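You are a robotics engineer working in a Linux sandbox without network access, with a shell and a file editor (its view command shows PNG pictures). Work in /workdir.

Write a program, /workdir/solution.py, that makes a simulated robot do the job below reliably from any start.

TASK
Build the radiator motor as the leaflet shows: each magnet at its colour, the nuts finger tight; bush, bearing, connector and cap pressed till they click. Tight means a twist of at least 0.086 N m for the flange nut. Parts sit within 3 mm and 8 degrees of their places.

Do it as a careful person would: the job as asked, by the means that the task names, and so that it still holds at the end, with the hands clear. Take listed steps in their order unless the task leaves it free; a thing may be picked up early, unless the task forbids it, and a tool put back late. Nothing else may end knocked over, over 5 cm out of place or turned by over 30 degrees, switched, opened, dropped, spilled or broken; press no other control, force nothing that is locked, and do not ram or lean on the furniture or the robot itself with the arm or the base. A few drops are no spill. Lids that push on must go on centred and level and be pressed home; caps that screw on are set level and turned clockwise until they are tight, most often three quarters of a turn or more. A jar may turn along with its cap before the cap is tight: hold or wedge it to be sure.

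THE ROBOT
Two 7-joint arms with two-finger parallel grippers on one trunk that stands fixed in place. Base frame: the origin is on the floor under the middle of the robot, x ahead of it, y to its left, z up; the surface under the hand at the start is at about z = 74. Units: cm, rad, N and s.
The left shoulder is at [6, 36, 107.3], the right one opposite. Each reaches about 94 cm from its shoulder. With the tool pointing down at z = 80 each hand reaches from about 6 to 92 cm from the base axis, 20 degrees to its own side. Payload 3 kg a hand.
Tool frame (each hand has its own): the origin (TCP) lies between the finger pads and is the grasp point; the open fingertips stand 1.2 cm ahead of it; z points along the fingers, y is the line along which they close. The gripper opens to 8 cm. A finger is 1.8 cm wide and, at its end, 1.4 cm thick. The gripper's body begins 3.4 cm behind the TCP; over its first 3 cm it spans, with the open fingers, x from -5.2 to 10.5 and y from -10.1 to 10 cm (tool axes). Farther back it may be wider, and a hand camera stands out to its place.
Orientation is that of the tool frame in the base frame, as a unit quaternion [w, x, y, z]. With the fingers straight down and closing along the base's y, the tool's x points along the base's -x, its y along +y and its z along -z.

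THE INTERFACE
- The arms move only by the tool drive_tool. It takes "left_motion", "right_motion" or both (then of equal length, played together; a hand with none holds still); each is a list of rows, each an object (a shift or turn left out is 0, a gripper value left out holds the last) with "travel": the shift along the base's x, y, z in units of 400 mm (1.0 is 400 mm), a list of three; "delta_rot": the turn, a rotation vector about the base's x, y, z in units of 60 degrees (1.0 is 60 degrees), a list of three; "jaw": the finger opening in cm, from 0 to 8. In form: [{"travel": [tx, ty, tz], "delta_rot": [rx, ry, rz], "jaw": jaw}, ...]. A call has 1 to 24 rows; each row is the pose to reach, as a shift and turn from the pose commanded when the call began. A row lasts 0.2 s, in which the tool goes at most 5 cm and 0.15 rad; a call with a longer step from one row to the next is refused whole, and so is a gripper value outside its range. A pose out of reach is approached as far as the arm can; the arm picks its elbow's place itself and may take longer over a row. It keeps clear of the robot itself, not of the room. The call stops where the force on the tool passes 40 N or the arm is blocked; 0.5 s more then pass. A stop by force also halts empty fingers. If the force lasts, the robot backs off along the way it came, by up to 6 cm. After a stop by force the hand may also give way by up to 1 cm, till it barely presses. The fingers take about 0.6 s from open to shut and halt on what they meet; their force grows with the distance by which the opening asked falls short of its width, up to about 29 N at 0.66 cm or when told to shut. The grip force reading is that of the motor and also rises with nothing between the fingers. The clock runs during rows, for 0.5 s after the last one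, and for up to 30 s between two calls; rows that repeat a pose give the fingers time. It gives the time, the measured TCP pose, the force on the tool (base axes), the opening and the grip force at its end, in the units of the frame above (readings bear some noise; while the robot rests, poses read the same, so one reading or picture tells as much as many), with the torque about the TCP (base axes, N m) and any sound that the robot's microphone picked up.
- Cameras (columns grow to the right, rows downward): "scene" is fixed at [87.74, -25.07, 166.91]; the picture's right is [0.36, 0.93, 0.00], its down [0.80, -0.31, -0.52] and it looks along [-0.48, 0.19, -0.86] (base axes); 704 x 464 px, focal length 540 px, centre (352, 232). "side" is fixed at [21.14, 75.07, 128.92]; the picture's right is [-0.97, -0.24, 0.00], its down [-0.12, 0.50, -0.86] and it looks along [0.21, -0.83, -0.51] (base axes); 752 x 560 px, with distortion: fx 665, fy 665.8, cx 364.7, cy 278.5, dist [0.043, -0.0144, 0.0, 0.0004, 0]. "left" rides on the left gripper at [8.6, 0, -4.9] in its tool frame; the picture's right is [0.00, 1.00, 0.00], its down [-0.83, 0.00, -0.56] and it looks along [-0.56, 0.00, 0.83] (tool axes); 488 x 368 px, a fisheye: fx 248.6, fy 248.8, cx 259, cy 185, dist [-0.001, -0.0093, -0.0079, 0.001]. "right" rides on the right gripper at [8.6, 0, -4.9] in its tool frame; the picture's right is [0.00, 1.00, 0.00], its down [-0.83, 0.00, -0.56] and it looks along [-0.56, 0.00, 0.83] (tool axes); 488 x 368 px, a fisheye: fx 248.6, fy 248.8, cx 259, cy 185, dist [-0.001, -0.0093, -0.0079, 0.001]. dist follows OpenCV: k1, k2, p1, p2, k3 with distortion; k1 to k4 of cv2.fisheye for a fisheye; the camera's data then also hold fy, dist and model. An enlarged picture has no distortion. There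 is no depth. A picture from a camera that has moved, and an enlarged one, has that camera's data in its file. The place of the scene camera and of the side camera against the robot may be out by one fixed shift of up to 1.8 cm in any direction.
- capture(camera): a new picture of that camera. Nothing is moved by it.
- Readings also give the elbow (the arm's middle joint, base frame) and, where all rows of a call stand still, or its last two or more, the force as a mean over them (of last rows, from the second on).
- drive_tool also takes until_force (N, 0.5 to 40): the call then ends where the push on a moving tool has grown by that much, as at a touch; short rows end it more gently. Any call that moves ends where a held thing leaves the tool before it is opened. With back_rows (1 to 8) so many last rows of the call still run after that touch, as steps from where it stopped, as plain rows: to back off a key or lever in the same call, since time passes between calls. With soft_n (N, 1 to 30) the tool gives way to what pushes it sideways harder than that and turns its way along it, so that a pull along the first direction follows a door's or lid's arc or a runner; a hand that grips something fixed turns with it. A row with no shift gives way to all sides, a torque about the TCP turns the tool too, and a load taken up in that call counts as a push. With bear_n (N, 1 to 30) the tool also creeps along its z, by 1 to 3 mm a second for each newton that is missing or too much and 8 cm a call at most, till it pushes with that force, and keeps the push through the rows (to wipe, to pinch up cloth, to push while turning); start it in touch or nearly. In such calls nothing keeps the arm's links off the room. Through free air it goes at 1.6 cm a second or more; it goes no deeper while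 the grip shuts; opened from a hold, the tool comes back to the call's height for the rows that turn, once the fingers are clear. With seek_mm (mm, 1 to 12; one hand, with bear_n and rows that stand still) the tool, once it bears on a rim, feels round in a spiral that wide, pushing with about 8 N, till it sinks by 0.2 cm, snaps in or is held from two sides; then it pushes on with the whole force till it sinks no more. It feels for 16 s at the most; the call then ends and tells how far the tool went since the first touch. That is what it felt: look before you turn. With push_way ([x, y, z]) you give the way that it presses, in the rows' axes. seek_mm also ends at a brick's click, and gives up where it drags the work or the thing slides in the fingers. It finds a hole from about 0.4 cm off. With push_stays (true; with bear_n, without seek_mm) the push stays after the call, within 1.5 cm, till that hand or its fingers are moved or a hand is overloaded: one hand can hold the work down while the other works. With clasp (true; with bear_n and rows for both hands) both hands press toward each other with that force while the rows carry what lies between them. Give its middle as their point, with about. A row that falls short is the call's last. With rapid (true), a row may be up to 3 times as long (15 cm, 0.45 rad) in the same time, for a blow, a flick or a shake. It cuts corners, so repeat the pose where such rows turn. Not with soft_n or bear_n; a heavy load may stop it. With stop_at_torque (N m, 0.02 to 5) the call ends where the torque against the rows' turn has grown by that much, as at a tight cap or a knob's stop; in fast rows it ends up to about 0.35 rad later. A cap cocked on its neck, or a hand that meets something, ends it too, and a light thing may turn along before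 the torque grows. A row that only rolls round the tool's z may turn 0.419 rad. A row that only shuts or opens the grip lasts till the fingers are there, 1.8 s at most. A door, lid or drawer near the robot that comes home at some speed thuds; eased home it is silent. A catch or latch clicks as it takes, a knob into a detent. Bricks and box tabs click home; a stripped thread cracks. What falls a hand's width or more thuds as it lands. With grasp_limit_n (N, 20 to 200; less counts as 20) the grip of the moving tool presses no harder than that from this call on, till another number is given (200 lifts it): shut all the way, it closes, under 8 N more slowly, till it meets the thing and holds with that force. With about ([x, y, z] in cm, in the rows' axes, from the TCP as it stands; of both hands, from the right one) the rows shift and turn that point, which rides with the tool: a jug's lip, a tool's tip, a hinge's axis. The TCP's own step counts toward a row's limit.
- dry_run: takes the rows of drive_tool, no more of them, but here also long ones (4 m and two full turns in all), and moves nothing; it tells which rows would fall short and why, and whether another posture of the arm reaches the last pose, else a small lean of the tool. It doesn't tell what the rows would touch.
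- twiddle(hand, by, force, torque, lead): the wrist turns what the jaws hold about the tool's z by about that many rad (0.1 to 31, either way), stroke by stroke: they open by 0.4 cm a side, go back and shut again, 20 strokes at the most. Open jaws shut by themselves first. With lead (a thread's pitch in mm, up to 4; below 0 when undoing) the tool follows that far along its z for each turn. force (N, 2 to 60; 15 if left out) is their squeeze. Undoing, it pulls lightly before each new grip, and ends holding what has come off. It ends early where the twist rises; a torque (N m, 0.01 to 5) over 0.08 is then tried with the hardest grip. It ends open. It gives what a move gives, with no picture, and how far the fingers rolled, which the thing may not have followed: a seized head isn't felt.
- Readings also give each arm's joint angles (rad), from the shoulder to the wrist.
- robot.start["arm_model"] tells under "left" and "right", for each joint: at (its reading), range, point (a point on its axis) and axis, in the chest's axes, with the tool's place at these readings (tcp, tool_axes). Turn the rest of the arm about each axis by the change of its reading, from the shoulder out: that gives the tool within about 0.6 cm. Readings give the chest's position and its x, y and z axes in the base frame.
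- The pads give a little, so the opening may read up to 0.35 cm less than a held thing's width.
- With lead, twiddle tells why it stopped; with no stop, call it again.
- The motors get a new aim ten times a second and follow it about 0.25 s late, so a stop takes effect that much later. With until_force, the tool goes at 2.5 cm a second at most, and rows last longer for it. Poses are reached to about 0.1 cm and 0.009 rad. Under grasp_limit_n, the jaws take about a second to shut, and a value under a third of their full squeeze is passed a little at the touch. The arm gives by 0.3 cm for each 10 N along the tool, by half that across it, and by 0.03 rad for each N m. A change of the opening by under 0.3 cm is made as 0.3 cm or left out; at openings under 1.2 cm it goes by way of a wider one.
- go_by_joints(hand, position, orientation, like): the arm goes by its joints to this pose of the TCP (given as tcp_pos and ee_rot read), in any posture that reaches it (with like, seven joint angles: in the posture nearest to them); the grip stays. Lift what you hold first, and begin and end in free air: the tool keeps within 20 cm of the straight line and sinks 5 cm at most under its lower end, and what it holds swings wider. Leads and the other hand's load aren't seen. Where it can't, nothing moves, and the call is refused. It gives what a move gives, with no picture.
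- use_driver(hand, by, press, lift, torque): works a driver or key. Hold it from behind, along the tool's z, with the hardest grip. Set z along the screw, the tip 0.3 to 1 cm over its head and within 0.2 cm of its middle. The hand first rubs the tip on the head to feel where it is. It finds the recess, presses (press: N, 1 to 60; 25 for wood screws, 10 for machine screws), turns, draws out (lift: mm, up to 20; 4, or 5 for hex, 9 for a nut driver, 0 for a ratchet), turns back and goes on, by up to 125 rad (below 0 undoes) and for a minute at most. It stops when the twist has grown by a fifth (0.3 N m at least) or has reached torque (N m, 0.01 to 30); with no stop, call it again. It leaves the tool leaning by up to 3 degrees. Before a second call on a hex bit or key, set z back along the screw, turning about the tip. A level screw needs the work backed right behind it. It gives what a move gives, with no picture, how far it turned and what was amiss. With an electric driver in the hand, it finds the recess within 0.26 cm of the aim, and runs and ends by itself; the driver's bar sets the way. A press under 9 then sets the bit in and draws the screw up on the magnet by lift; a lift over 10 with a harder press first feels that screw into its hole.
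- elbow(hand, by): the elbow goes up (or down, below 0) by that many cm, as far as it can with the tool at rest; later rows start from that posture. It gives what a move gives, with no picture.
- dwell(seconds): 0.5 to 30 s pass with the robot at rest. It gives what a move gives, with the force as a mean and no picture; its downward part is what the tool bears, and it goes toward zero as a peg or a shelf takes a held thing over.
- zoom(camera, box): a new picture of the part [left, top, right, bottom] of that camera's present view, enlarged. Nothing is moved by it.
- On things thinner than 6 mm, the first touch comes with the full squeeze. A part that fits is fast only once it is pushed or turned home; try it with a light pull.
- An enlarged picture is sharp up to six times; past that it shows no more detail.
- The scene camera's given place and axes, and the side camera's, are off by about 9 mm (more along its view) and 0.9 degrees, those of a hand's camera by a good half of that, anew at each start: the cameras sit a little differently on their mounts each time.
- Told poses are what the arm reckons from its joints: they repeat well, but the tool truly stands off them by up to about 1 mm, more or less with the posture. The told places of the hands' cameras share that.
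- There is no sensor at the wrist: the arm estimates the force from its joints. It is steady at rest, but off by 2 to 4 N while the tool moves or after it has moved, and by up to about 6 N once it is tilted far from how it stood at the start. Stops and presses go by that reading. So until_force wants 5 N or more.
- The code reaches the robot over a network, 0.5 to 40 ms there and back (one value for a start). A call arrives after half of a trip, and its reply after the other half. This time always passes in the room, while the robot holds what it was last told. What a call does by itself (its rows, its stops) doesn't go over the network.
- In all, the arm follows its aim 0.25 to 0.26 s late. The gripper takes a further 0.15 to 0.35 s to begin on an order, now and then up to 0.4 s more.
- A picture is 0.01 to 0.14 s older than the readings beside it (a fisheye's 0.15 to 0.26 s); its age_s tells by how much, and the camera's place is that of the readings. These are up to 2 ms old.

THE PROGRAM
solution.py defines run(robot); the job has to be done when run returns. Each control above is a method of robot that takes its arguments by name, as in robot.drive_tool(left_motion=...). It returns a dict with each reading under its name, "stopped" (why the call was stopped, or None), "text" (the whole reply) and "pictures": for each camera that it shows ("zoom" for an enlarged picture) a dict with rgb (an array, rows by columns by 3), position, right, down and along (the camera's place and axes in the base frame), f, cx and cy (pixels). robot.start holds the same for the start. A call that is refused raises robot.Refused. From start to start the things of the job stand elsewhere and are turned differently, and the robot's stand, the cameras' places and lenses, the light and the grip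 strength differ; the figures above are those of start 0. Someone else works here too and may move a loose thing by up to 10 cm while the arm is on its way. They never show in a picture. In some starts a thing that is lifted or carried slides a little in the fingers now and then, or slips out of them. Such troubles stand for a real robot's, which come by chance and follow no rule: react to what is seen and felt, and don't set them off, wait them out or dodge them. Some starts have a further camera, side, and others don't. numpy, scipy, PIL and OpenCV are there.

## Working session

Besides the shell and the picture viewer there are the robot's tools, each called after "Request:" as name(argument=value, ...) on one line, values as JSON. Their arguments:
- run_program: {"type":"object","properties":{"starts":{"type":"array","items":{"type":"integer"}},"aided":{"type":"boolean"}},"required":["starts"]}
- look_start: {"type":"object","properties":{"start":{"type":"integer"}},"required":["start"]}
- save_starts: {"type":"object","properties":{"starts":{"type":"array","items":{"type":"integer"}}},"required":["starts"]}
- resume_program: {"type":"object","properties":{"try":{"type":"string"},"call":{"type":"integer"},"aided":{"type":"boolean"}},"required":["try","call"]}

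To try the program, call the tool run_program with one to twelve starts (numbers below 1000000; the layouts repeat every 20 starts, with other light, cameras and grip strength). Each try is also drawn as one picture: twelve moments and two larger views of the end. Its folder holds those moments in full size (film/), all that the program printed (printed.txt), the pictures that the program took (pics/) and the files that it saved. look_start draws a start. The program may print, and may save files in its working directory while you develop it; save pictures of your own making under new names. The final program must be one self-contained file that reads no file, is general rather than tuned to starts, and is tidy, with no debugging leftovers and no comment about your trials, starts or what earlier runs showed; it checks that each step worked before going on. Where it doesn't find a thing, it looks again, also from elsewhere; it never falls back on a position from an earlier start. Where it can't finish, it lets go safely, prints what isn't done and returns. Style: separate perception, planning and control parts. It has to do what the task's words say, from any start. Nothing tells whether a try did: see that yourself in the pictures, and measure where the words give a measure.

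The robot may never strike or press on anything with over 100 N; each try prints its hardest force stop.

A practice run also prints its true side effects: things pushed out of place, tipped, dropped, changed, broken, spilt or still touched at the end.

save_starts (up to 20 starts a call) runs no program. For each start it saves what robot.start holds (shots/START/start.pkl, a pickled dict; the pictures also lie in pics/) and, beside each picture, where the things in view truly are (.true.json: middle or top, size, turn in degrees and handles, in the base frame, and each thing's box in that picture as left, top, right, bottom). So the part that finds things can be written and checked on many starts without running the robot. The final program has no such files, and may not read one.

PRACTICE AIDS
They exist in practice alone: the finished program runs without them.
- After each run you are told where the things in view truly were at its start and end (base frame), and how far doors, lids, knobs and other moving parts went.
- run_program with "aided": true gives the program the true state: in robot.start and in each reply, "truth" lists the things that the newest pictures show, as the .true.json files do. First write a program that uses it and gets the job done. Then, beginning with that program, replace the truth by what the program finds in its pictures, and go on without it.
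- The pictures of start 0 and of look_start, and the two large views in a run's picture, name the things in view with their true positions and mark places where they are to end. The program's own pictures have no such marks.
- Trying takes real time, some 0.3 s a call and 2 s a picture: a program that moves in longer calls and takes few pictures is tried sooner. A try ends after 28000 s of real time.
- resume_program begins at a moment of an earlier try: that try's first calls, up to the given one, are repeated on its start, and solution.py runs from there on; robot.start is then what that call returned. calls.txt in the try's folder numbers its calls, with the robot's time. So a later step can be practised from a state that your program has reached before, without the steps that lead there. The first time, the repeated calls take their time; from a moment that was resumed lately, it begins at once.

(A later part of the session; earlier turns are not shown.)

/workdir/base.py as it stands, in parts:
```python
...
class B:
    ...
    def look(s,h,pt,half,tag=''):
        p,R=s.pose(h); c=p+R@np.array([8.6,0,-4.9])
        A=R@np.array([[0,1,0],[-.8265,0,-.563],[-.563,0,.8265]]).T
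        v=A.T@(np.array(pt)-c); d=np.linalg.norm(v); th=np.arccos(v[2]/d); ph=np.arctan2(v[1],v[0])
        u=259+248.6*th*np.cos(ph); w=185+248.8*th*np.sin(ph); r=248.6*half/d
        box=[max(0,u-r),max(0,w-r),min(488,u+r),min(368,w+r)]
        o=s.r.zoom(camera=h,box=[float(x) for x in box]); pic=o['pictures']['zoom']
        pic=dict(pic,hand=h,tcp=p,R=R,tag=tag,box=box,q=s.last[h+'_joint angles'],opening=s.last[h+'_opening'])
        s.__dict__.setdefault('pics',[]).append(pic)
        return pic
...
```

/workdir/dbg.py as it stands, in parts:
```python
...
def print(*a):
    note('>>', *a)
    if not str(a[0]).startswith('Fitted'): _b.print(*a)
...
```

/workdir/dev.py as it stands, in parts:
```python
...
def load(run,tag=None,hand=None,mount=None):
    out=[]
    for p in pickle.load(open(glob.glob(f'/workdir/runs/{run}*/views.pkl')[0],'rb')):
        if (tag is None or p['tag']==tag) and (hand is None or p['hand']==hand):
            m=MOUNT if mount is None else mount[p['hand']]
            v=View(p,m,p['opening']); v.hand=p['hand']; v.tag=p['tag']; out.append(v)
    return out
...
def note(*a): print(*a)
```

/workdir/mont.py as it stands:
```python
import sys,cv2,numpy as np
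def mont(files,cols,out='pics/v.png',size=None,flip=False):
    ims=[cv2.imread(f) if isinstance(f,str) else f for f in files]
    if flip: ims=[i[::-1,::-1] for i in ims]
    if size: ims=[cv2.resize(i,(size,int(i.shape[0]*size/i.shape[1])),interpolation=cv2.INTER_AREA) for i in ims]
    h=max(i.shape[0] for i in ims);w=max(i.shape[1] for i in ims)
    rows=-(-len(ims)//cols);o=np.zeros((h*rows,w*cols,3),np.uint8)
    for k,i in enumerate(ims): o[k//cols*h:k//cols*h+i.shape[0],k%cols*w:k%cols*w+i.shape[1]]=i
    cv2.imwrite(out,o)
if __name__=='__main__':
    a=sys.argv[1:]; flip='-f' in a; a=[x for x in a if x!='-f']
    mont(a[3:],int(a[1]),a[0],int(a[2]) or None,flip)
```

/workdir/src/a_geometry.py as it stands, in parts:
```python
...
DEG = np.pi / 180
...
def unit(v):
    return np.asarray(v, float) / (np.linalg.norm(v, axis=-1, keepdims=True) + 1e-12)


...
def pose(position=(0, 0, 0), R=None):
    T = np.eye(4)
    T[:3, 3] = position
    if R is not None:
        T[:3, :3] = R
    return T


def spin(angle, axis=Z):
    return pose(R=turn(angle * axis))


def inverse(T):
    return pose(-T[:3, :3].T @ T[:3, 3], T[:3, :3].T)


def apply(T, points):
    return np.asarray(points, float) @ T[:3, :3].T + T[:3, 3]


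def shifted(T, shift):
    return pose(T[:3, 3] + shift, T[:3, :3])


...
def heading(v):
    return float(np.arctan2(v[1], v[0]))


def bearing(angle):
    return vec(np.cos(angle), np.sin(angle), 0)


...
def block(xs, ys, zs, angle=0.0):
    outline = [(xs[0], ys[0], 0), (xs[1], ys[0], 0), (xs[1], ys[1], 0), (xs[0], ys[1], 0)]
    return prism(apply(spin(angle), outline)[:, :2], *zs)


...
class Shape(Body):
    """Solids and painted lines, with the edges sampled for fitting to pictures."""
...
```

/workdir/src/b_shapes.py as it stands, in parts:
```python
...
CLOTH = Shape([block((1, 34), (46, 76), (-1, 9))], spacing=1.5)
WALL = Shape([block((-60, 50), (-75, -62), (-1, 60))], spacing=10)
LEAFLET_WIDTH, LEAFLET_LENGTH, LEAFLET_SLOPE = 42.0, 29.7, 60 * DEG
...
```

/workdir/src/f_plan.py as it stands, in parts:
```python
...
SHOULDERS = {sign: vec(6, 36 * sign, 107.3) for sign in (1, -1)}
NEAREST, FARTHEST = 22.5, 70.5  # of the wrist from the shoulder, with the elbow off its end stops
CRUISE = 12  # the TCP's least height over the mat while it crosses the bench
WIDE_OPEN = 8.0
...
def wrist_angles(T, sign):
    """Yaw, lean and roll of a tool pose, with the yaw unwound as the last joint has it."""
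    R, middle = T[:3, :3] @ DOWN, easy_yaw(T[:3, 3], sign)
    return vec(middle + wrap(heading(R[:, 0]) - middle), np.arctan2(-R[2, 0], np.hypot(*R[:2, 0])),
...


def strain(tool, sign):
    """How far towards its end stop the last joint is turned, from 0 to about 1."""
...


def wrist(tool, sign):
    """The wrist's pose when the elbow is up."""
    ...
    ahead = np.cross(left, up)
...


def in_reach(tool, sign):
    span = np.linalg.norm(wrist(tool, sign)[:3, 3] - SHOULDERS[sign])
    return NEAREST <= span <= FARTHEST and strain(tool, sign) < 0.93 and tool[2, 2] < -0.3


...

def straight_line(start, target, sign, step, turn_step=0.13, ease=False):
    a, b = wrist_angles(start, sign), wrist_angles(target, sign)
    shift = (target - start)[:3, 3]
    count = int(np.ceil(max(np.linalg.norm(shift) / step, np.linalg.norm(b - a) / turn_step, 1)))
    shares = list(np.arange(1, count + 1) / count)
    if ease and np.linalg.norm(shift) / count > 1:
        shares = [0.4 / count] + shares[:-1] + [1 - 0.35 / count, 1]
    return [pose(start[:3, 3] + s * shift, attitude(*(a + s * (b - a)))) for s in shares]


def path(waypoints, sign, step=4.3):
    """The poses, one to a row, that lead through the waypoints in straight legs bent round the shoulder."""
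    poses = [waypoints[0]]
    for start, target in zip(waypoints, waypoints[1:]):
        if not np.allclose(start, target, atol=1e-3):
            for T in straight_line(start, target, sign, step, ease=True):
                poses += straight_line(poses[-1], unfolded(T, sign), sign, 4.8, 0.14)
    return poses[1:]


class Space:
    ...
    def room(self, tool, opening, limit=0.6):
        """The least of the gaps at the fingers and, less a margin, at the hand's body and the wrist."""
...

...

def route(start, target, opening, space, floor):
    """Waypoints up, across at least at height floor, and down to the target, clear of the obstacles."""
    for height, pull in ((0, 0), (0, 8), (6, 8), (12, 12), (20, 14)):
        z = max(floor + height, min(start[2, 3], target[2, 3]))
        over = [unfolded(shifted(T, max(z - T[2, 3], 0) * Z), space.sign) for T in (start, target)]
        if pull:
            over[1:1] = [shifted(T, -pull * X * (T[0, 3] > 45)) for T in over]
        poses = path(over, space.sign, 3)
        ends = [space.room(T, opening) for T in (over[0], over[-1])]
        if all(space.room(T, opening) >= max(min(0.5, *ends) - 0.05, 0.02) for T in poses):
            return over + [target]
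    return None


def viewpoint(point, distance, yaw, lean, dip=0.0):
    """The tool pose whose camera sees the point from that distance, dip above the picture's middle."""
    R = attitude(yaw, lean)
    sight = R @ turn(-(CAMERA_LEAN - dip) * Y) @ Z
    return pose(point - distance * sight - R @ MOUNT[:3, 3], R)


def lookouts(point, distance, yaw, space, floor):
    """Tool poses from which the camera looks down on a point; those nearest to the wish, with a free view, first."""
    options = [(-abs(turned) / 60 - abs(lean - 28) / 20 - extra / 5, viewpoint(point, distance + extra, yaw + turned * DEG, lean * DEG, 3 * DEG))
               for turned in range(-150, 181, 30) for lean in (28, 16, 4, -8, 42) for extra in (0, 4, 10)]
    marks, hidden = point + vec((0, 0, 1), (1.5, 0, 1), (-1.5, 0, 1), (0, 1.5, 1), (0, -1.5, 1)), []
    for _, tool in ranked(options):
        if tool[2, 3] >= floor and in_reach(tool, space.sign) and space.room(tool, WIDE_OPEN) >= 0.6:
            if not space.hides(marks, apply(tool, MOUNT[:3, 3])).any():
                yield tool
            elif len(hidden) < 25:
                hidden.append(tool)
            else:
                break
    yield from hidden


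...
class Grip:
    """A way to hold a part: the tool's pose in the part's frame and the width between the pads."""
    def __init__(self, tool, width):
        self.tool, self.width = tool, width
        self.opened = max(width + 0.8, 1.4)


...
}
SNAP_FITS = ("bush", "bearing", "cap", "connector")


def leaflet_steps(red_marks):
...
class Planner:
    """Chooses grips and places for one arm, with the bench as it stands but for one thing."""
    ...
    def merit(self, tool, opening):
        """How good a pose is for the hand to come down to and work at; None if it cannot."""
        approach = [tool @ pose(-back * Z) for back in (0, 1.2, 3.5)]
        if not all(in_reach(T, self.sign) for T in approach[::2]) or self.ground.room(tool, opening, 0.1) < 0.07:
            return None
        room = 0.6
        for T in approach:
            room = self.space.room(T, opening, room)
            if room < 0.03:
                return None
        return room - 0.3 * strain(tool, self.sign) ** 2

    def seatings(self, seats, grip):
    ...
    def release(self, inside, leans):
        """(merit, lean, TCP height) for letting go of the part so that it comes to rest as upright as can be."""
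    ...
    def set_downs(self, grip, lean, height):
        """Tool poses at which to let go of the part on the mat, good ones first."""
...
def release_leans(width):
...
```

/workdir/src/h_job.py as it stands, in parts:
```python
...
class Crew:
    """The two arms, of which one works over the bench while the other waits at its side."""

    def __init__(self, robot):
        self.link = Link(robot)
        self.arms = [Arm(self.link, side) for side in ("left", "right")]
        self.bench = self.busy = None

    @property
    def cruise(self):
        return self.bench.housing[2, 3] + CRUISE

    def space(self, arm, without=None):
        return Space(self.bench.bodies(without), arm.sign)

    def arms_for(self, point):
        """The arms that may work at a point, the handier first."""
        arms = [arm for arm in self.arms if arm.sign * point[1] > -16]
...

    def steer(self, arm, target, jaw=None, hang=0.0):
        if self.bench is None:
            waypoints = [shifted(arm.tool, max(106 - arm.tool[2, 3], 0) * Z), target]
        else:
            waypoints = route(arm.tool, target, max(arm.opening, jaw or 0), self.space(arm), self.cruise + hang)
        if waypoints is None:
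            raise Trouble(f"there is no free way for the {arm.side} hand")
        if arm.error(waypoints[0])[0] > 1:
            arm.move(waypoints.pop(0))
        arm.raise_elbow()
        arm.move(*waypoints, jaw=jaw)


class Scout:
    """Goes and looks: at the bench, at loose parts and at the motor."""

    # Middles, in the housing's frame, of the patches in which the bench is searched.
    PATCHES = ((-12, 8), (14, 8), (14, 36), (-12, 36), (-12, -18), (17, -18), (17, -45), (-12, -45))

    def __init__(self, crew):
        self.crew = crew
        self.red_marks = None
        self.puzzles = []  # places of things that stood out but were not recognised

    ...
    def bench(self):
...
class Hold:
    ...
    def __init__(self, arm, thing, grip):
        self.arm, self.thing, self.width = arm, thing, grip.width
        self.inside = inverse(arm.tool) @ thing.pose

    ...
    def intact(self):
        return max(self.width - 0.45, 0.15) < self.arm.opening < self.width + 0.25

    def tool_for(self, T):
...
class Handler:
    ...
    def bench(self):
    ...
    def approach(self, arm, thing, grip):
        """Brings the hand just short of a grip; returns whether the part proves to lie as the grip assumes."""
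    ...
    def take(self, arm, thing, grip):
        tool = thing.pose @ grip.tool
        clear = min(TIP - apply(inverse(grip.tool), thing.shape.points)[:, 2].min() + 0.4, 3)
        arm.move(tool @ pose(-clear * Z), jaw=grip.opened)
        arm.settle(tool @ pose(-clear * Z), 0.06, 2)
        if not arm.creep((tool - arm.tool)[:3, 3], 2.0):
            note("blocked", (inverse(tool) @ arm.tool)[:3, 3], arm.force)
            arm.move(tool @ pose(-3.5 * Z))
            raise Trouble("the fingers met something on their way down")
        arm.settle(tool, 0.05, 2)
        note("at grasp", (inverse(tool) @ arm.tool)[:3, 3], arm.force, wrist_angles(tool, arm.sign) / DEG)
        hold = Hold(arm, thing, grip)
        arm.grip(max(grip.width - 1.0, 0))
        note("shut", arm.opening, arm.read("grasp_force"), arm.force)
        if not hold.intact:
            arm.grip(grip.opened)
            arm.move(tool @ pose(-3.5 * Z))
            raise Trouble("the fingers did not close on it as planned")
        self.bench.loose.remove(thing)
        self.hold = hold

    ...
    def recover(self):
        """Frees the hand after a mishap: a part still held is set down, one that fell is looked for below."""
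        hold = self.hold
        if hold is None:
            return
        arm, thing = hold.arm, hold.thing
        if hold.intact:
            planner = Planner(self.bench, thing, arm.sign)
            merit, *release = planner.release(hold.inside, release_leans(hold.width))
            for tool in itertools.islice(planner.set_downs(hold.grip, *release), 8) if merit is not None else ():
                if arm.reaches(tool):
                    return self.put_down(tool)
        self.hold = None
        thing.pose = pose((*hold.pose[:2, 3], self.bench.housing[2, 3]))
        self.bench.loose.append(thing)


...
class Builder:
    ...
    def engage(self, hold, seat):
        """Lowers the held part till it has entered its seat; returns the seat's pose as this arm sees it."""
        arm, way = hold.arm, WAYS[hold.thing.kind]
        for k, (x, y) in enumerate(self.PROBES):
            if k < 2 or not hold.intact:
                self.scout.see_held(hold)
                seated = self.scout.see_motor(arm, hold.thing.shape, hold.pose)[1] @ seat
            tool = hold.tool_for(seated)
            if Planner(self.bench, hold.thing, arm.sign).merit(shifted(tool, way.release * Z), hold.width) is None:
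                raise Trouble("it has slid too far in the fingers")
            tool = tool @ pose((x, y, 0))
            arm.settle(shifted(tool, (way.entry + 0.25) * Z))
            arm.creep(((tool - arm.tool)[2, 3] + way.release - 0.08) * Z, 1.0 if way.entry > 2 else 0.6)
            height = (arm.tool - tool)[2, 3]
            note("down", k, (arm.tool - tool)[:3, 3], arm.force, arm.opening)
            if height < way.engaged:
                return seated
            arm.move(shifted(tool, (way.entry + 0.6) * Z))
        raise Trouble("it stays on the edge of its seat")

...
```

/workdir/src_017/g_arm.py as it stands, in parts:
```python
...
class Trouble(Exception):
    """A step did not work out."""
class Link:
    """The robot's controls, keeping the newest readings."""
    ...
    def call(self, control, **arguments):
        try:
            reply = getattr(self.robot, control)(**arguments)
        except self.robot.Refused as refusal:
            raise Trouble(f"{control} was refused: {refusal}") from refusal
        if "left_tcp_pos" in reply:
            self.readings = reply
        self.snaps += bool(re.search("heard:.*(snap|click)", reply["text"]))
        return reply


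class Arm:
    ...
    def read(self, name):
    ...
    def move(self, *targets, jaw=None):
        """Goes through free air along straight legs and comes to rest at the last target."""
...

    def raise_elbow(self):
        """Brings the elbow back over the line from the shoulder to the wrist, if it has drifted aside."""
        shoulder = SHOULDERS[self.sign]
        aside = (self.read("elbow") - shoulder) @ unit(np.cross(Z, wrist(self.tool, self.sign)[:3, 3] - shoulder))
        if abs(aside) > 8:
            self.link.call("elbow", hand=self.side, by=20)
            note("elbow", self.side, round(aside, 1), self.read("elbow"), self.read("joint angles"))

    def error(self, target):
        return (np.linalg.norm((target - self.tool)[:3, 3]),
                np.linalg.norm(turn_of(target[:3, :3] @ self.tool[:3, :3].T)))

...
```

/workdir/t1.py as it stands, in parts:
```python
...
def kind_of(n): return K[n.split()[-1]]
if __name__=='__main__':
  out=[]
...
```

```bash
cd /workdir && sed -n 12,28p runs/015_start0/printed.txt | cut -c1-170; grep -n "def take" -A22 runs/015_start0/solution.py | grep -n "grip(" ; grep -h -E "shut 3\.[0-9]+ " runs/018_start43/notes.txt
```

```text
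[15 v5] 0.3 834.1 ['fingers rolled: 3.002', 'strokes: 3'] [] None
[16 v6] nut [ 0.05 -0.08  0.  ] 10.8 0.86 [-38.43   0.8    0.21]
[17 v6] 0.5 849.9 ['fingers rolled: 3.002', 'strokes: 2'] [] None
[18 v7] nut [-0.04 -0.12  0.  ] 10.6 0.84 [-90.98   0.97  -0.49]
[21 v8] top [ 43.09 -47.52  74.09  -0.     0.    -5.98] 0.51
[24 v9] two [ 43.09 -47.53  74.08   0.    -0.    -5.99] 0.59
[27 v9] at grasp True [-0.05 -0.02 -0.04] [-1.  -0.3  1.2] [24.01 -0.   -0.  ]
[28 v9] shut 2.67 27.3 [-0.9 -0.6  1. ]
[30 v10] held [ 0.03  0.01 -0.07  0.35 -4.86  0.02] [-0.09  0.   -0.08] 0.5
[31 v11] motor [52.11 -1.87 75.09 -0.18 -0.43  0.  ] 0.56 [ 0.  0. -0.]
[35 v11] offered [0.34 0.18 0.01] [ 0.03 -0.05  0.97]
[36 v11] down False [0.06 0.03 0.53] [-0.3 -1.1  1.2] 3.87 stopped in row 7 (right hand): the force on the tool changed []
[37 v12] held [ 0.   -0.02 -0.01 -0.37 -0.34 -0.03] [-0.   -0.01 -0.01] 0.45
[38 v12] press 12 None [52.11 -1.75 83.32] [-1.3  1.7 12.1] 3.87 []
[39 v12] press 26 None [52.12 -1.73 83.26] [-5.5 -1.3 27.5] 3.87 ['heard: snap']
[40 v13] held [ 0.05  0.   -0.04 -0.11 -3.31 -0.01] [-0.03  0.   -0.04] 0.49
[45 v14] CHECK cap [ 0.01  0.03  0.07  1.71 -1.71  0.  ] 0.55
15:1154-        arm.grip(0)
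[566 v149] shut 3.17 34.1 [-0.4 -0.3  0. ]
[746 v181] shut 3.14 11.0 [-0.5 -0.2 -0.2]
[762 v184] shut 3.14 10.8 [1.1 0.9 1.7]
[776 v187] shut 3.14 10.7 [-0.7  0.2  0.8]
[790 v190] shut 3.14 11.1 [-1.   0.5 -0.8]
[806 v193] shut 3.14 11.2 [-1.4  0.6  0.3]
[820 v196] shut 3.14 10.8 [0.6 0.3 0.6]
[835 v199] shut 3.14 10.7 [-0.7  0.8  0. ]
```

```bash
cd /workdir && cat > rp.py <<'E'
import sys,re
txt=open(f'/workdir/runs/{sys.argv[1]}/replies.txt').read(); a,b=int(sys.argv[2]),int(sys.argv[3])
for m in re.split(r'\n(?=#\d+ )',txt):
    n=int(m[1:m.index(' ')])
    if a<=n<=b:
        L=m.split('\n'); side='left' if "left" in L[0] else 'right'
        d={l.split(':')[0]:l.split(':',1)[1].strip() for l in L[1:] if ':' in l}
        if 'zoom' in L[0]: print(L[0][:14]); continue
        print(L[0][:150].replace('drive_tool ','').replace("'",''),*[d.get(f'{side}_{k}','') for k in ('tcp_pos','force','opening','joint angles','elbow')],*[l[:170] for l in L[1:] if l.startswith(('stopped','heard','every','stops')) or 'short' in l])
E
python3 rp.py 018_start43 451 466; python3 rp.py 018_start40 363 367;  grep -h -E "^stopped|^heard" runs/018_start4*/replies.txt | sed 's/row [0-9]*/row/' | sort | uniq -c | cut -c1-200; grep -h elbow runs/018_start43/notes.txt | cut -c1-140 | head -n 30
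```

```text
#451 dry_run {right_motion: (1, [-10.62, -38.04, 0.14], None)}      every row is in reach
#452 {right_motion: (15, [-10.62, -38.04, 0.14], 8.0)} [39.15, -34.98, 86.13] [1.8, -0.6, -0.2] 7.99 [0.463, 0.04, -0.384, 2.616, -0.103, 0.962, -0.143] [15.4, -34.79, 138.59]
#453 zoom {'ca
#454 zoom {'ca
#455 dry_run {right_motion: (2, [-4.05, -1.14, -10.53], None)}      every row is in reach
#456 dry_run {right_motion: (3, [2.12, 18.01, -9.59], None)}      every row is in reach
#457 {right_motion: (18, [-3.98, -2.11, -7.17], 2.8200000000000003)} [36.46, -37.04, 86.83] [0.0, -0.9, 1.2] 2.84 [0.644, -0.374, -0.915, 3.009, -0.222, 0.419, -1.562] [4.49, -45.3, 138.6] stops so far: 1 stopped in row 14 (right hand): the arm was blocked (forearm on something outside); the commanded pose is now the measured one
#458 dry_run {right_motion: (1, [2.62, 2.11, -0.63], None)}      every row is in reach
#459 elbow {hand: right, by: 20} [36.45, -37.02, 86.84] [-0.3, -1.4, 0.2] 2.84 [0.55, -0.34, -0.775, 3.014, -0.073, 0.41, -1.66] [4.79, -43.5, 139.09] stops so far: 1
#460 {right_motion: (14, [2.63, 2.09, -0.64], 8.0)} [39.12, -34.94, 86.17] [-0.1, 0.2, -0.4] 7.99 [0.267, 0.038, -0.188, 2.615, -0.115, 0.969, -0.131] [15.42, -34.99, 138.6] stops so far: 1
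#461 zoom {'ca
#462 zoom {'ca
#463 dry_run {right_motion: (2, [-4.05, -1.19, -10.6], None)}      every row is in reach
#464 dry_run {right_motion: (3, [2.16, 17.97, -9.66], None)}      every row is in reach
#465 {right_motion: (18, [-3.97, -2.15, -7.24], 2.8200000000000003)} [35.19, -37.1, 78.92] [-0.5, -1.5, 0.8] 2.81 [1.868, -0.234, -2.019, 2.969, 0.436, 0.15, -2.239] [16.29, -44.1, 137.2] stops so far: 1
#466 zoom {'ca
#363 zoom {'ca
#364 dry_run {right_motion: (2, [-3.78, 1.42, -10.76], None)}      every row is in reach
#365 dry_run {right_motion: (3, [-7.27, -2.43, -10.7], None)}      every row is in reach
#366 {right_motion: (18, [-3.78, 1.42, -7.26], 2.8200000000000003)} [53.8, -21.92, 79.76] [-1.8, 0.8, -0.4] 2.81 [0.061, 0.398, 0.195, 2.382, -0.215, 0.379, -0.852] [25.6, -33.19, 133.29]
#367 zoom {'ca
      4 heard: snap
      1 heard: thud
      4 stopped in row (left hand): the force on the tool changed by as much as was asked; the commanded pose now lies on the row's line, as far along as the tool got
      2 stopped in row (right hand): the arm was blocked (forearm on something outside); the commanded pose is now the measured one
     15 stopped in row (right hand): the force on the tool changed by as much as was asked; the commanded pose now lies on the row's line, as far along as the tool got
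      2 stopped in row (right hand): the held thing left the tool; the commanded pose is now the measured one
     12 stopped: the twist at the wrist rose to the torque asked for
[66 v26] elbow left 9.1 [-5.79, 42.2, 137.08] [0.281, -0.656, -0.332, 2.737, -0.23, 1.051, 0.133]
[351 v100] elbow right -8.2 [24.71, -25.69, 132.0] [0.328, 0.478, 0.471, 2.065, -0.351, 0.686, -0.546]
[459 v125] elbow right -9.4 [4.79, -43.5, 139.09] [0.55, -0.34, -0.775, 3.014, -0.073, 0.41, -1.66]
[473 v128] elbow right -8.4 [4.4, -41.21, 139.5] [0.38, -0.325, -0.541, 3.002, 0.236, 0.492, -1.986]
[508 v136] elbow right 8.7 [28.59, -28.28, 129.61] [0.447, 0.578, -0.349, 1.836, -0.115, 1.148, -0.6]
[580 v152] elbow left 8.3 [22.51, 30.71, 134.99] [0.024, 0.332, 0.634, 2.295, -0.351, 0.607, -1.955]
```

```bash
cd /workdir && cat > t9.py <<'E'
from dev import *
import json
def reads(run):
    txt=open(f'/workdir/runs/{run}/replies.txt').read()
    for m in re.split(r'\n(?=#\d+ )',txt):
        L=m.split('\n'); d={l.split(':')[0]:l.split(':',1)[1].strip() for l in L[1:] if ':' in l}
        if 'right_tcp_pos' not in d: continue
        side='left' if 'left' in L[0] else 'right'
        w,x,y,z=json.loads(d[side+'_ee_rot']); T=pose(json.loads(d[side+'_tcp_pos']),Rotation.from_quat([x,y,z,w]).as_matrix())
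        yield int(m[1:m.index(' ')]),side,T,np.array(json.loads(d[side+'_elbow'])),np.array(json.loads(d[side+'_joint angles'])),d.get('stopped',''),L[0]
if __name__=='__main__':
  for run in sys.argv[1:]:
    print(run); last=None
    for n,side,T,e,q,st,head in reads(run):
        if side!='right' or 'zoom' in head: continue
        W=wrist(T,-1)[:3,3]-SHOULDERS[-1]; aside=(e-SHOULDERS[-1])@unit(np.cross(Z,W))
        if (e[1]<-41 or 'blocked' in st) and (last is None or np.linalg.norm(e-last)>2.5 or 'blocked' in st):
            print(n,T[:3,3].round(),(wrist_angles(T,-1)/DEG).round(),'span',np.linalg.norm(W).round(1),'aside',aside.round(1),e,q.round(2),'BLOCK'*('blocked' in st))
        last=e
E
python3 t9.py 016_start21 016_start23 018_start43 018_start40; grep -h "bench\|housing" runs/016_start2[13]/printed.txt | head -n 4 | cut -c1-150
```

```text
016_start21
40 [ 73. -47. 100.] [ 0. 26.  0.] span 70.3 aside -1.6 [ 35.   -41.6  121.29] [-0.25  0.88  0.22  0.89 -0.21  1.85 -0.08] 
110 [ 38. -23.  96.] [11. -0. -0.] span 26.8 aside -14.7 [  5.51 -52.1  135.7 ] [-2.    0.65  2.3   2.83 -0.63  0.89  0.66] 
016_start23
40 [ 72. -47. 100.] [-0. 26.  0.] span 69.9 aside -2.9 [ 34.5  -42.91 121.72] [-0.34  0.87  0.38  0.93 -0.31  1.83 -0.04] 
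72 [ 59. -36.  79.] [83.  0. -0.] span 45.1 aside -5.6 [ 27.6 -41.7 131.1] [-0.38  0.51  0.33  2.25 -0.39  0.44 -1.18] 
108 [ 37. -19.  95.] [10.  0. -0.] span 27.9 aside -11.4 [  7.71 -48.11 137.6 ] [-1.93  0.52  2.36  2.81 -0.52  0.79  0.7 ] 
018_start43
457 [ 36. -37.  87.] [ 88. -12.   0.] span 22.0 aside -9.4 [  4.49 -45.3  138.6 ] [ 0.64 -0.37 -0.92  3.01 -0.22  0.42 -1.56] 
465 [ 35. -37.  79.] [ 95. -16.  -0.] span 22.9 aside -5.8 [ 16.29 -44.1  137.2 ] [ 1.87 -0.23 -2.02  2.97  0.44  0.15 -2.24] 
467 [ 35. -36.  77.] [ 95. -16.   0.] span 23.5 aside -7.5 [ 19.11 -46.   135.5 ] [ 2.09 -0.33 -2.26  2.96  0.36  0.05 -2.19] 
472 [ 36. -36.  87.] [ 94. -16.   0.] span 22.2 aside -8.4 [  3.9  -44.1  138.91] [ 0.55 -0.37 -0.78  3.01  0.03  0.48 -1.85] 
473 [ 36. -36.  87.] [ 94. -16.   0.] span 22.3 aside -5.4 [  4.4  -41.21 139.5 ] [ 0.38 -0.32 -0.54  3.    0.24  0.49 -1.99] 
556 [ 40. -38. 104.] [-0.  0. -0.] span 30.8 aside -6.0 [ -5.71 -41.29 137.3 ] [ 0.24 -0.64 -0.3   2.74 -0.21  1.04  0.12] 
839 [ 40. -38. 104.] [ 0. -0.  0.] span 30.7 aside -6.4 [ -5.8 -41.7 137.2] [ 0.26 -0.65 -0.31  2.74 -0.22  1.03  0.12] 
018_start40
688 [ 31. -37.  87.] [32. 16.  0.] span 21.9 aside -7.1 [  3.11 -43.31 139.  ] [ 0.53 -0.4  -0.62  2.99 -0.54  0.81 -0.15] 
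704 [ 40. -32.  87.] [60.  0.  0.] span 25.5 aside -6.5 [  9.29 -42.11 139.2 ] [ 0.89 -0.25 -0.88  2.89 -0.45  0.46 -0.62] 
868 [ 43. -48.  87.] [30.  0.  0.] span 30.2 aside -3.2 [ 11.5  -41.11 139.09] [ 0.8  -0.1  -1.15  2.76 -0.21  0.44 -0.68] 
884 [ 43. -48.  87.] [30. -0.  0.] span 30.2 aside -4.6 [ 11.1  -42.48 138.9 ] [ 0.93 -0.14 -1.3   2.75 -0.3   0.44 -0.62] 
885 [ 40. -38. 104.] [ 0. -0. -0.] span 30.4 aside -12.0 [ -5.7  -47.41 135.49] [ 0.51 -0.73 -0.54  2.74 -0.41  1.09  0.28] 
```

View /workdir/runs/018_start43/film.png

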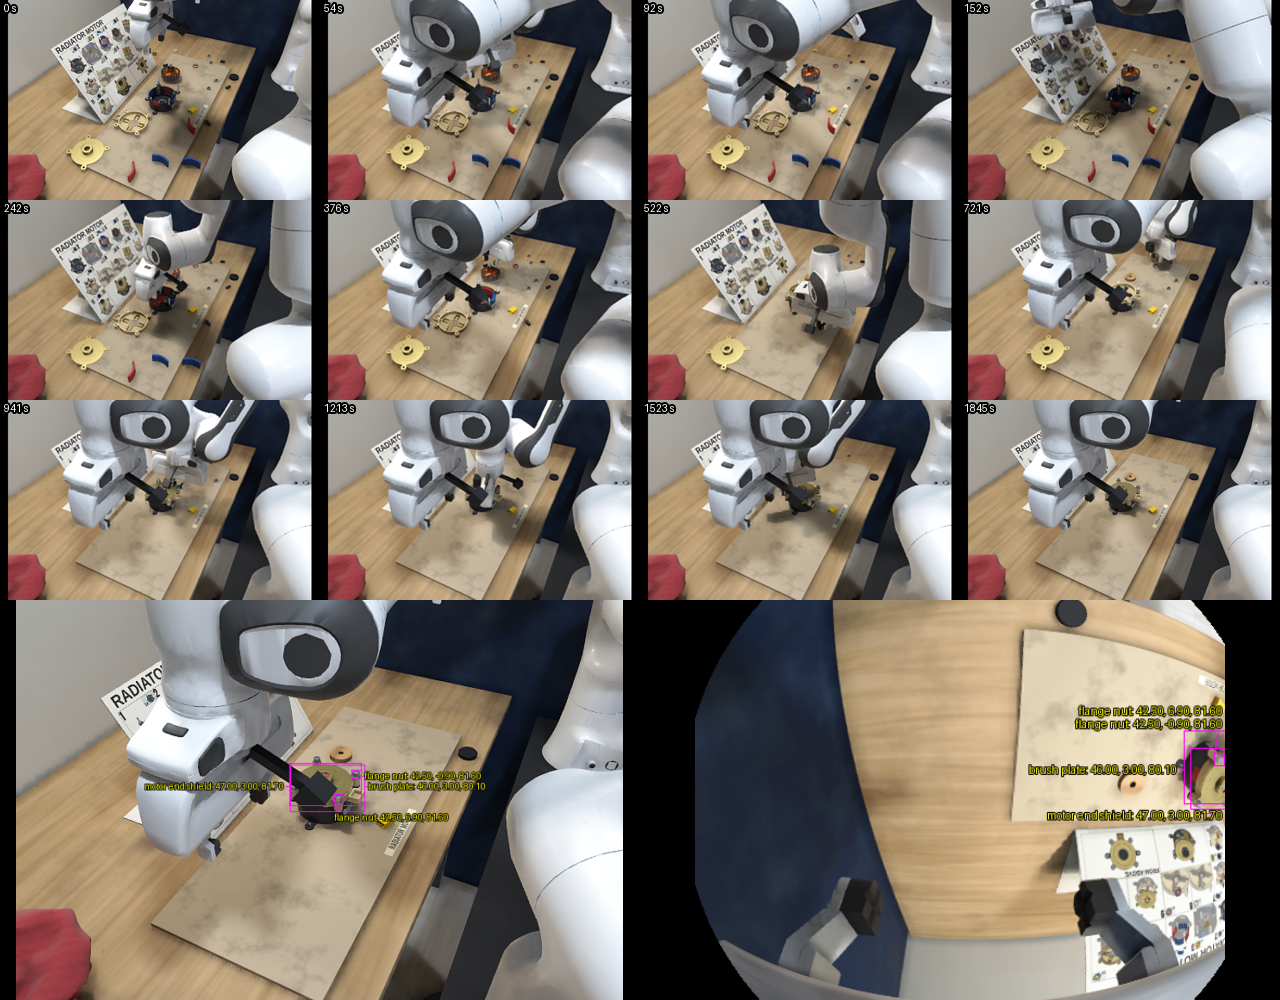

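```bash
cd /workdir && python3 - <<'E'
import pickle,pprint
s=pickle.load(open('shots/0/start.pkl','rb'))
pprint.pprint(s['arm_model']['right'],width=200,compact=True); print(s['arm_model'].keys(), [k for k in s if 'chest' in k or 'joint' in k])
E
grep -B1 -A3 "left the tool" runs/018_start40/replies.txt | cut -c1-150; python3 rp.py 018_start40 479 483;  python3 rp.py 018_start40 512 515; grep -n "forearm" -B32 runs/018_start43/replies.txt | grep "#" | cut -c1-100
```

```text
{'at': [-0.15691, -0.37699, 0.03421, 2.61799, 0.01658, 0.90024, -0.13526],
 'axis': [[0.0, 0.0, 1.0], [0.1562, 0.9877, 0.0], [-0.3635, 0.0575, 0.9298], [0.1247, 0.9921, -0.0126], [0.7765, -0.1055, -0.6213], [0.1349, 0.9909, 0.0004], [0.0003, 0.0004, -1.0]],
 'point': [[6.0, -36.0, 0.0], [6.0, -36.0, 0.0], [-5.49, -34.18, 29.38], [2.13, -35.1, 32.42], [37.04, -39.71, 15.02], [37.04, -39.71, 15.02], [45.76, -40.89, 4.33]],
 'range': [[-2.86234, 2.86234], [-1.72788, 1.72788], [-2.86234, 2.86234], [0.10472, 3.03687], [-2.86234, 2.86234], [-0.57596, 3.12414], [-3.64774, 2.07694]],
 'slides': [False, False, False, False, False, False, False],
 'tcp': [45.77, -40.89, -5.67],
 'tool_axes': [[-1.0, 0.0002, -0.0003], [0.0002, 1.0, 0.0004], [0.0003, 0.0004, -1.0]]}
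dict_keys(['left', 'right']) ['left_joint angles', 'right_joint angles', 'chest position', 'chest axes']
chest axes: [[1.0, 0.0, -0.0001], [0.0, 1.0, 0.0], [0.0001, 0.0, 1.0]]
stopped in row 11 (right hand): the held thing left the tool; the commanded pose is now the measured one
#482 dry_run {'right_motion': (1, [3.08, 3.17, 8.8], None)}
every row is in reach
#483 drive_tool {'right_motion': (6, [0.0, 0.0, 8.89], None)}
--
heard: thud
stopped in row 4 (right hand): the held thing left the tool; the commanded pose is now the measured one
#515 dry_run {'right_motion': (1, [4.15, 0.0, -0.17], None)}
every row is in reach
#516 drive_tool {'right_motion': (10, [4.15, 0.0, -0.17], 8.0)}
#479 {right_motion: (2, [0.0, 0.0, 0.0], 0.7)} [31.09, -32.58, 75.63] [0.3, 0.6, -0.8] 1.55 [-0.024, 0.222, 0.079, 2.915, -0.757, 0.3, 0.026] [20.99, -35.69, 136.28]
#480 {right_motion: (6, [0.15, 0.04, 11.76], None)} [31.2, -32.48, 87.35] [0.1, 0.3, -1.5] 1.55 [0.035, -0.361, 0.208, 3.021, -0.124, 0.716, -0.457] [2.28, -34.39, 139.7]
#481 {right_motion: (11, [8.73, 0.29, -9.33], None)} [39.99, -32.24, 78.02] [-1.0, 0.5, -2.4] 0.69 [-0.024, 0.225, 0.129, 2.723, -0.616, 0.445, -0.347] [21.11, -35.3, 136.29] stopped in row 11 (right hand): the held thing left the tool; the commanded pose is now the measured one
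#482 dry_run {right_motion: (1, [3.08, 3.17, 8.8], None)}      every row is in reach
#483 {right_motion: (6, [0.0, 0.0, 8.89], None)} [39.91, -32.19, 86.87] [-1.5, 0.3, -1.0] 0.69 [-0.028, -0.099, 0.206, 2.779, -0.307, 0.674, -0.607] [10.89, -34.42, 139.5]
#512 {right_motion: (2, [0.0, 0.0, 0.0], 1.6)} [63.84, -29.0, 76.43] [-1.2, 2.3, -0.6] 2.44 [-0.009, 0.632, 0.119, 2.063, -0.161, 0.45, -0.555] [31.3, -35.32, 127.99]
#513 {right_motion: (6, [0.0, 0.0, 10.78], None)} [63.84, -29.0, 87.16] [-0.1, 0.8, -2.6] 2.44 [-0.047, 0.393, 0.168, 2.105, -0.105, 0.646, -0.593] [25.71, -35.5, 133.4]
#514 {right_motion: (13, [-11.71, 26.99, -2.14], None)} [59.03, -18.08, 87.1] [-2.2, -0.3, -1.0] 1.55 [0.072, 0.347, 0.251, 2.19, -0.152, 0.613, -0.569] [24.09, -32.7, 134.28] heard: thud stopped in row 4 (right hand): the held thing left the tool; the commanded pose is now the measured one
#515 dry_run {right_motion: (1, [4.15, 0.0, -0.17], None)}      every row is in reach
6296-#453 zoom {'camera': 'right', 'box': [117.00203370265041, 24.916299543584813, 404.5477784516255
6298-#454 zoom {'camera': 'right', 'box': [219.54558041420032, 126.22092945174205, 302.6080510438191
6300-#455 dry_run {'right_motion': (2, [-4.05, -1.14, -10.53], None)}
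6302-#456 dry_run {'right_motion': (3, [2.12, 18.01, -9.59], None)}
6304-#457 drive_tool {'right_motion': (18, [-3.98, -2.11, -7.17], 2.8200000000000003)}
6428-#468 drive_tool {'right_motion': (4, [0.03, 0.34, -1.2], None), 'until_force': 8}
6451-#469 drive_tool {'right_motion': (1, [0.05, -0.01, 0.03], None)}
6475-#470 drive_tool {'right_motion': (1, [-0.03, -0.04, -0.1], None)}
6498-#471 drive_tool {'right_motion': (2, [0.0, 0.0, 0.0], 1.02)}
6523-#472 drive_tool {'right_motion': (6, [0.86, -0.17, 11.76], None)}
```

```bash
cd /workdir && cp -r src src_018 && python3 - <<'E'
def sub(f,a,b,n=1):
    s=open(f).read(); assert s.count(a)>=1,(f,a); open(f,'w').write(s.replace(a,b,n))
def cut(f,a,b,new):
    s=open(f).read(); i=s.index(a); j=s.index(b,i); open(f,'w').write(s[:i]+new+s[j:])
f='src/f_plan.py'
sub(f,'''NEAREST, FARTHEST = 22.5, 70.5  # of the wrist from the shoulder, with the elbow off its end stops
''','''NEAREST, ROOMY, FARTHEST = 22.5, 27.0, 70.5  # the wrist's least, easy and greatest distance from the shoulder
''')
cut(f,'def in_reach(','def straight_line(','''def stretch(tool, sign):
    """The wrist's distance from the shoulder."""
    return np.linalg.norm(wrist(tool, sign)[:3, 3] - SHOULDERS[sign])


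def in_reach(tool, sign, least=NEAREST):
    return least <= stretch(tool, sign) <= FARTHEST and strain(tool, sign) < 0.93 and tool[2, 2] < -0.3


def unfolded(tool, sign, least=NEAREST - 0.5):
    """The tool pose, pushed out level as far as the wrist is too near the shoulder."""
    span = wrist(tool, sign)[:3, 3] - SHOULDERS[sign]
    missing = np.sqrt(max(least ** 2 - span[2] ** 2, 0)) - np.hypot(*span[:2])
    return shifted(tool, max(missing, 0) * bearing(heading(span)))


def swung(model, angles, shift):
    """Joint angles that leave the tool as it is and move the elbow by about shift."""
    def places(q):
        links = [np.eye(4)]
        for point, axis, change in zip(model["point"], model["axis"], q - np.array(model["at"])):
            links.append(links[-1] @ pose(point) @ spin(change, unit(axis)) @ pose(-np.array(point)))
        return apply(links[3], model["point"][3]), apply(links[-1], model["tcp"] + 10 * np.eye(3))

    def misfit(q):
        new_elbow, new_tool = places(q)
        return np.r_[10 * np.ravel(new_tool - tool), new_elbow - elbow - shift, q - angles, q[2]]

    low, high = np.transpose(model["range"])
    elbow, tool = places(np.array(angles))
    return least_squares(misfit, np.clip(angles, low + 0.01, high - 0.01), bounds=(low, high)).x


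''')
sub(f,'''            for T in straight_line(start, target, sign, step, ease=True):
                poses += straight_line(poses[-1], unfolded(T, sign), sign, 4.8, 0.14)
''','''            least = np.clip(min(stretch(start, sign), stretch(target, sign)) - 0.2, NEAREST - 0.5, ROOMY)
            for T in straight_line(start, target, sign, step, ease=True):
                poses += straight_line(poses[-1], unfolded(T, sign, least), sign, 4.8, 0.14)
''')
cut(f,'def route(','def viewpoint(','''def route(start, target, opening, space, floor):
    """Waypoints up, across at least at height floor, and down to the target, clear of the obstacles."""
    def clear(waypoints, *ends):
        least = max(min(0.5, *(space.room(T, opening) for T in ends)) - 0.05, 0.02)
        return all(space.room(T, opening) >= least for T in path(waypoints, space.sign, 3))

    def ramp(T, z):
        """From T straight up to height z, on the way slanting outwards if there is room to unfold the arm."""
        top = shifted(T, max(z - T[2, 3], 0) * Z)
        slant = [shifted(T, min((top - T)[2, 3], 3) * Z), unfolded(top, space.sign, ROOMY)]
        if stretch(top, space.sign) < ROOMY - 0.5 and clear(slant, slant[0]):
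            return [unfolded(slant[0], space.sign), slant[1]]
        return [unfolded(top, space.sign)]

    for height, pull in ((0, 0), (0, 8), (6, 8), (12, 12), (20, 14)):
        z = max(floor + height, min(start[2, 3], target[2, 3]))
        up, down = ramp(start, z), ramp(target, z)[::-1]
        across = [up.pop(), down.pop(0)]
        if pull:
            across[1:1] = [shifted(T, -pull * X * (T[0, 3] > 45)) for T in across]
        if clear(across, across[0], across[-1]):
            return up + across[:1], across, down + [target]
    return None


''')
sub(f,'''    """Waypoints up, across at least at height floor, and down to the target, clear of the obstacles."""''','''    """Three lists of waypoints clear of the obstacles: up, across at height floor or more, and down to the target."""''')
sub(f,'if tool[2, 3] >= floor and in_reach(tool, space.sign) and','if tool[2, 3] >= floor and in_reach(tool, space.sign, ROOMY) and')
sub(f,'''        return room - 0.3 * strain(tool, self.sign) ** 2
''','''        folded = max(ROOMY - stretch(approach[-1], self.sign), 0) / (ROOMY - NEAREST)
        return room - 0.3 * strain(tool, self.sign) ** 2 - 0.4 * folded ** 2
''')
sub(f,'''SNAP_FITS = ("bush", "bearing", "cap", "connector")
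''','''SNAP_FITS = ("bush", "bearing", "cap", "connector")
SOFT = ("cap",)
''')
sub(f,'''        self.opened = max(width + 0.8, 1.4)
''','''        self.opened, self.shut = max(width + 0.8, 1.4), max(width - 1.2, 0)
''')
f='src/b_shapes.py'
sub(f,'WALL = Shape([block((-60, 50), (-75, -62), (-1, 60))], spacing=10)','WALL_Y = -62.0\nWALL = Shape([block((-60, 50), (-75, WALL_Y), (-1, 60))], spacing=10)')
f='src/g_arm.py'
cut(f,'    def raise_elbow','    def error(','''    def mind_elbow(self, least_y):
        """Swings the elbow back if it has drifted far aside, or to the right of least_y."""
        elbow, shoulder = np.array(self.read("elbow")), SHOULDERS[self.sign]
        left = unit(np.cross(Z, wrist(self.tool, self.sign)[:3, 3] - shoulder))
        aside = (elbow - shoulder) @ left
        wanted = np.clip(aside + least_y + 4 - elbow[1], 0, 9)
        if abs(aside - wanted) > (3 if elbow[1] < least_y else 8):
            model = self.link.robot.start["arm_model"][self.side]
            like = swung(model, self.read("joint angles"), np.clip(wanted - aside, -10, 10) * left)
            before = self.tool
            try:
                self.link.call("go_by_joints", hand=self.side, position=list(self.read("tcp_pos")),
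                               orientation=list(self.read("ee_rot")), like=like.tolist())
            except Trouble:
                note("swing refused")
                self.link.call("elbow", hand=self.side, by=20)
            note("elbow", self.side, round(aside, 1), round(wanted, 1), elbow, self.read("elbow"), like, self.read("joint angles"), np.round(self.error(before), 2))

''')
f='src/h_job.py'
cut(f,'    def steer(','class Scout','''    def steer(self, arm, target, jaw=None, hang=0.0):
        if self.bench is None:
            return arm.move(shifted(arm.tool, max(106 - arm.tool[2, 3], 0) * Z), target, jaw=jaw)
        legs = route(arm.tool, target, max(arm.opening, jaw or 0), self.space(arm), self.cruise + hang)
        if legs is None:
            raise Trouble(f"there is no free way for the {arm.side} hand")
        up, across, down = legs
        if arm.error(up[-1])[0] > 1:
            arm.move(*up)
        least_y = self.bench.housing[1, 3] + WALL_Y + self.ELBOW_ROOM
        for start, end in zip(across, across[1:]):
            # Near the wall the way is made in short stages, as the elbow drifts while the hand turns.
            poses = path([start, end], arm.sign)
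            stages = -(-len(poses) // (11 if arm.read("elbow")[1] < least_y + 9 else 48))
            for k in range(1, stages + 1):
                arm.mind_elbow(least_y)
                arm.move(poses[k * len(poses) // stages - 1], jaw=jaw)
        arm.mind_elbow(least_y)
        if arm.error(target)[0] > 0.3 or jaw is not None and abs(jaw - arm.opening) > 0.3:
            arm.move(*down, jaw=jaw)


''')
sub(f,'''    def __init__(self, robot):
        self.link = Link(robot)''','''    ELBOW_ROOM = 20  # from the wall: the elbow's own bulk and what it may drift in one stage

    def __init__(self, robot):
        self.link = Link(robot)''')
cut(f,'''        self.arm, self.thing, self.width = arm''','''    @property
    def pose''','''        self.arm, self.thing, self.grip = arm, thing, grip
        self.inside = inverse(arm.tool) @ thing.pose

''')
cut(f,'''    @property
    def grip(self):''','''    @property
    def hang''','')
sub(f,'''        return max(self.width - 0.45, 0.15) < self.arm.opening < self.width + 0.25
''','''        least = self.grip.shut + 0.12 if self.thing.kind in SOFT else max(self.grip.width - 0.45, 0.15)
        return least < self.arm.opening < self.grip.width + 0.25
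''')
sub(f,'arm.grip(max(grip.width - 1.0, 0))','arm.grip(grip.shut)')
sub(f,'''            merit, *release = planner.release(hold.inside, release_leans(hold.width))
            for tool in itertools.islice(planner.set_downs(hold.grip, *release), 8) if merit is not None else ():''','''            grip = Grip(inverse(hold.inside), hold.grip.width)
            merit, *release = planner.release(hold.inside, release_leans(grip.width))
            for tool in itertools.islice(planner.set_downs(grip, *release), 8) if merit is not None else ():''')
sub(f,'''            tool = hold.tool_for(seated)
            if Planner(self.bench, hold.thing, arm.sign).merit(shifted(tool, way.release * Z), hold.width) is None:
                raise Trouble("it has slid too far in the fingers")
            tool = tool @ pose((x, y, 0))
''','''            lowest = shifted(hold.tool_for(self.bench.housing @ seat), way.release * Z)
            if self.crew.space(arm).room(lowest, hold.grip.width) < -0.1:
                raise Trouble("it has slid too far in the fingers")
            tool = hold.tool_for(seated) @ pose((x, y, 0))
''')
E
cat > t8.py <<'E'
from dev import *
m=pickle.load(open('shots/0/start.pkl','rb'))['arm_model']['right']
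for q in ([0.64,-0.37,-0.92,3.01,-0.22,0.42,-1.56],[1.87,-0.23,-2.02,2.97,0.44,0.15,-2.24],[0.89,-0.25,-0.88,2.89,-0.45,0.46,-0.62],[0.51,-0.73,-0.54,2.74,-0.41,1.09,0.28],[-2.,0.65,2.3,2.83,-0.63,0.89,0.66],[0.93,-0.14,-1.3,2.75,-0.3,0.44,-0.62]):
    def places(q):
        links=[np.eye(4)]
        for point, axis, change in zip(m["point"], m["axis"], q - np.array(m["at"])): links.append(links[-1] @ pose(point) @ spin(change, unit(axis)) @ pose(-np.array(point)))
        return apply(links[3], m["point"][3]), apply(links[-1], m["tcp"])
    q=np.array(q); t0=time.time(); r=swung(m,q,10*Y)
    print(r,places(q)[0],places(r)[0],places(r)[1]-places(q)[1],'mid',places((q+r)/2)[1]-places(q)[1],round(time.time()-t0,2))
E
python3 t8.py
```

```text
[-0.088 -0.254  0.03   2.995  0.499  0.46  -2.039] [  4.494 -45.307  31.272] [  6.068 -35.754  32.662] [-0.002 -0.007  0.016] mid [ 0.552 -0.58   0.97 ] 0.03
[ 2.862 -0.106 -2.856  2.904  1.019  0.29  -2.646] [ 16.257 -44.03   29.954] [ 17.437 -36.865  30.585] [ 0.002 -0.005  0.017] mid [-1.086 -0.595 -0.958] 0.04
[-0.297 -0.193  0.476  2.903  0.212  0.426 -1.078] [  9.229 -42.12   31.921] [  8.182 -32.705  32.423] [ 0.002  0.002 -0.006] mid [ 0.839 -0.012  1.557] 0.03
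[ 0.059 -0.638 -0.105  2.757 -0.087  1.018  0.012] [ -5.717 -47.416  28.27 ] [ -6.157 -37.585  30.274] [-0.     0.    -0.001] mid [-0.112 -0.021  0.596] 0.02
[-2.387  0.502  2.725  2.856 -0.293  0.78   0.411] [  5.465 -51.973  28.488] [  2.027 -44.323  31.336] [0.004 0.    0.005] mid [ 0.059 -0.034  0.584] 0.03
[-1.504 -0.13   1.26   2.751  0.305  0.44  -1.047] [ 11.045 -42.537  31.602] [ 13.739 -33.9    31.664] [-0.015 -0.004  0.029] mid [ 1.555 -0.568  3.703] 0.06
```

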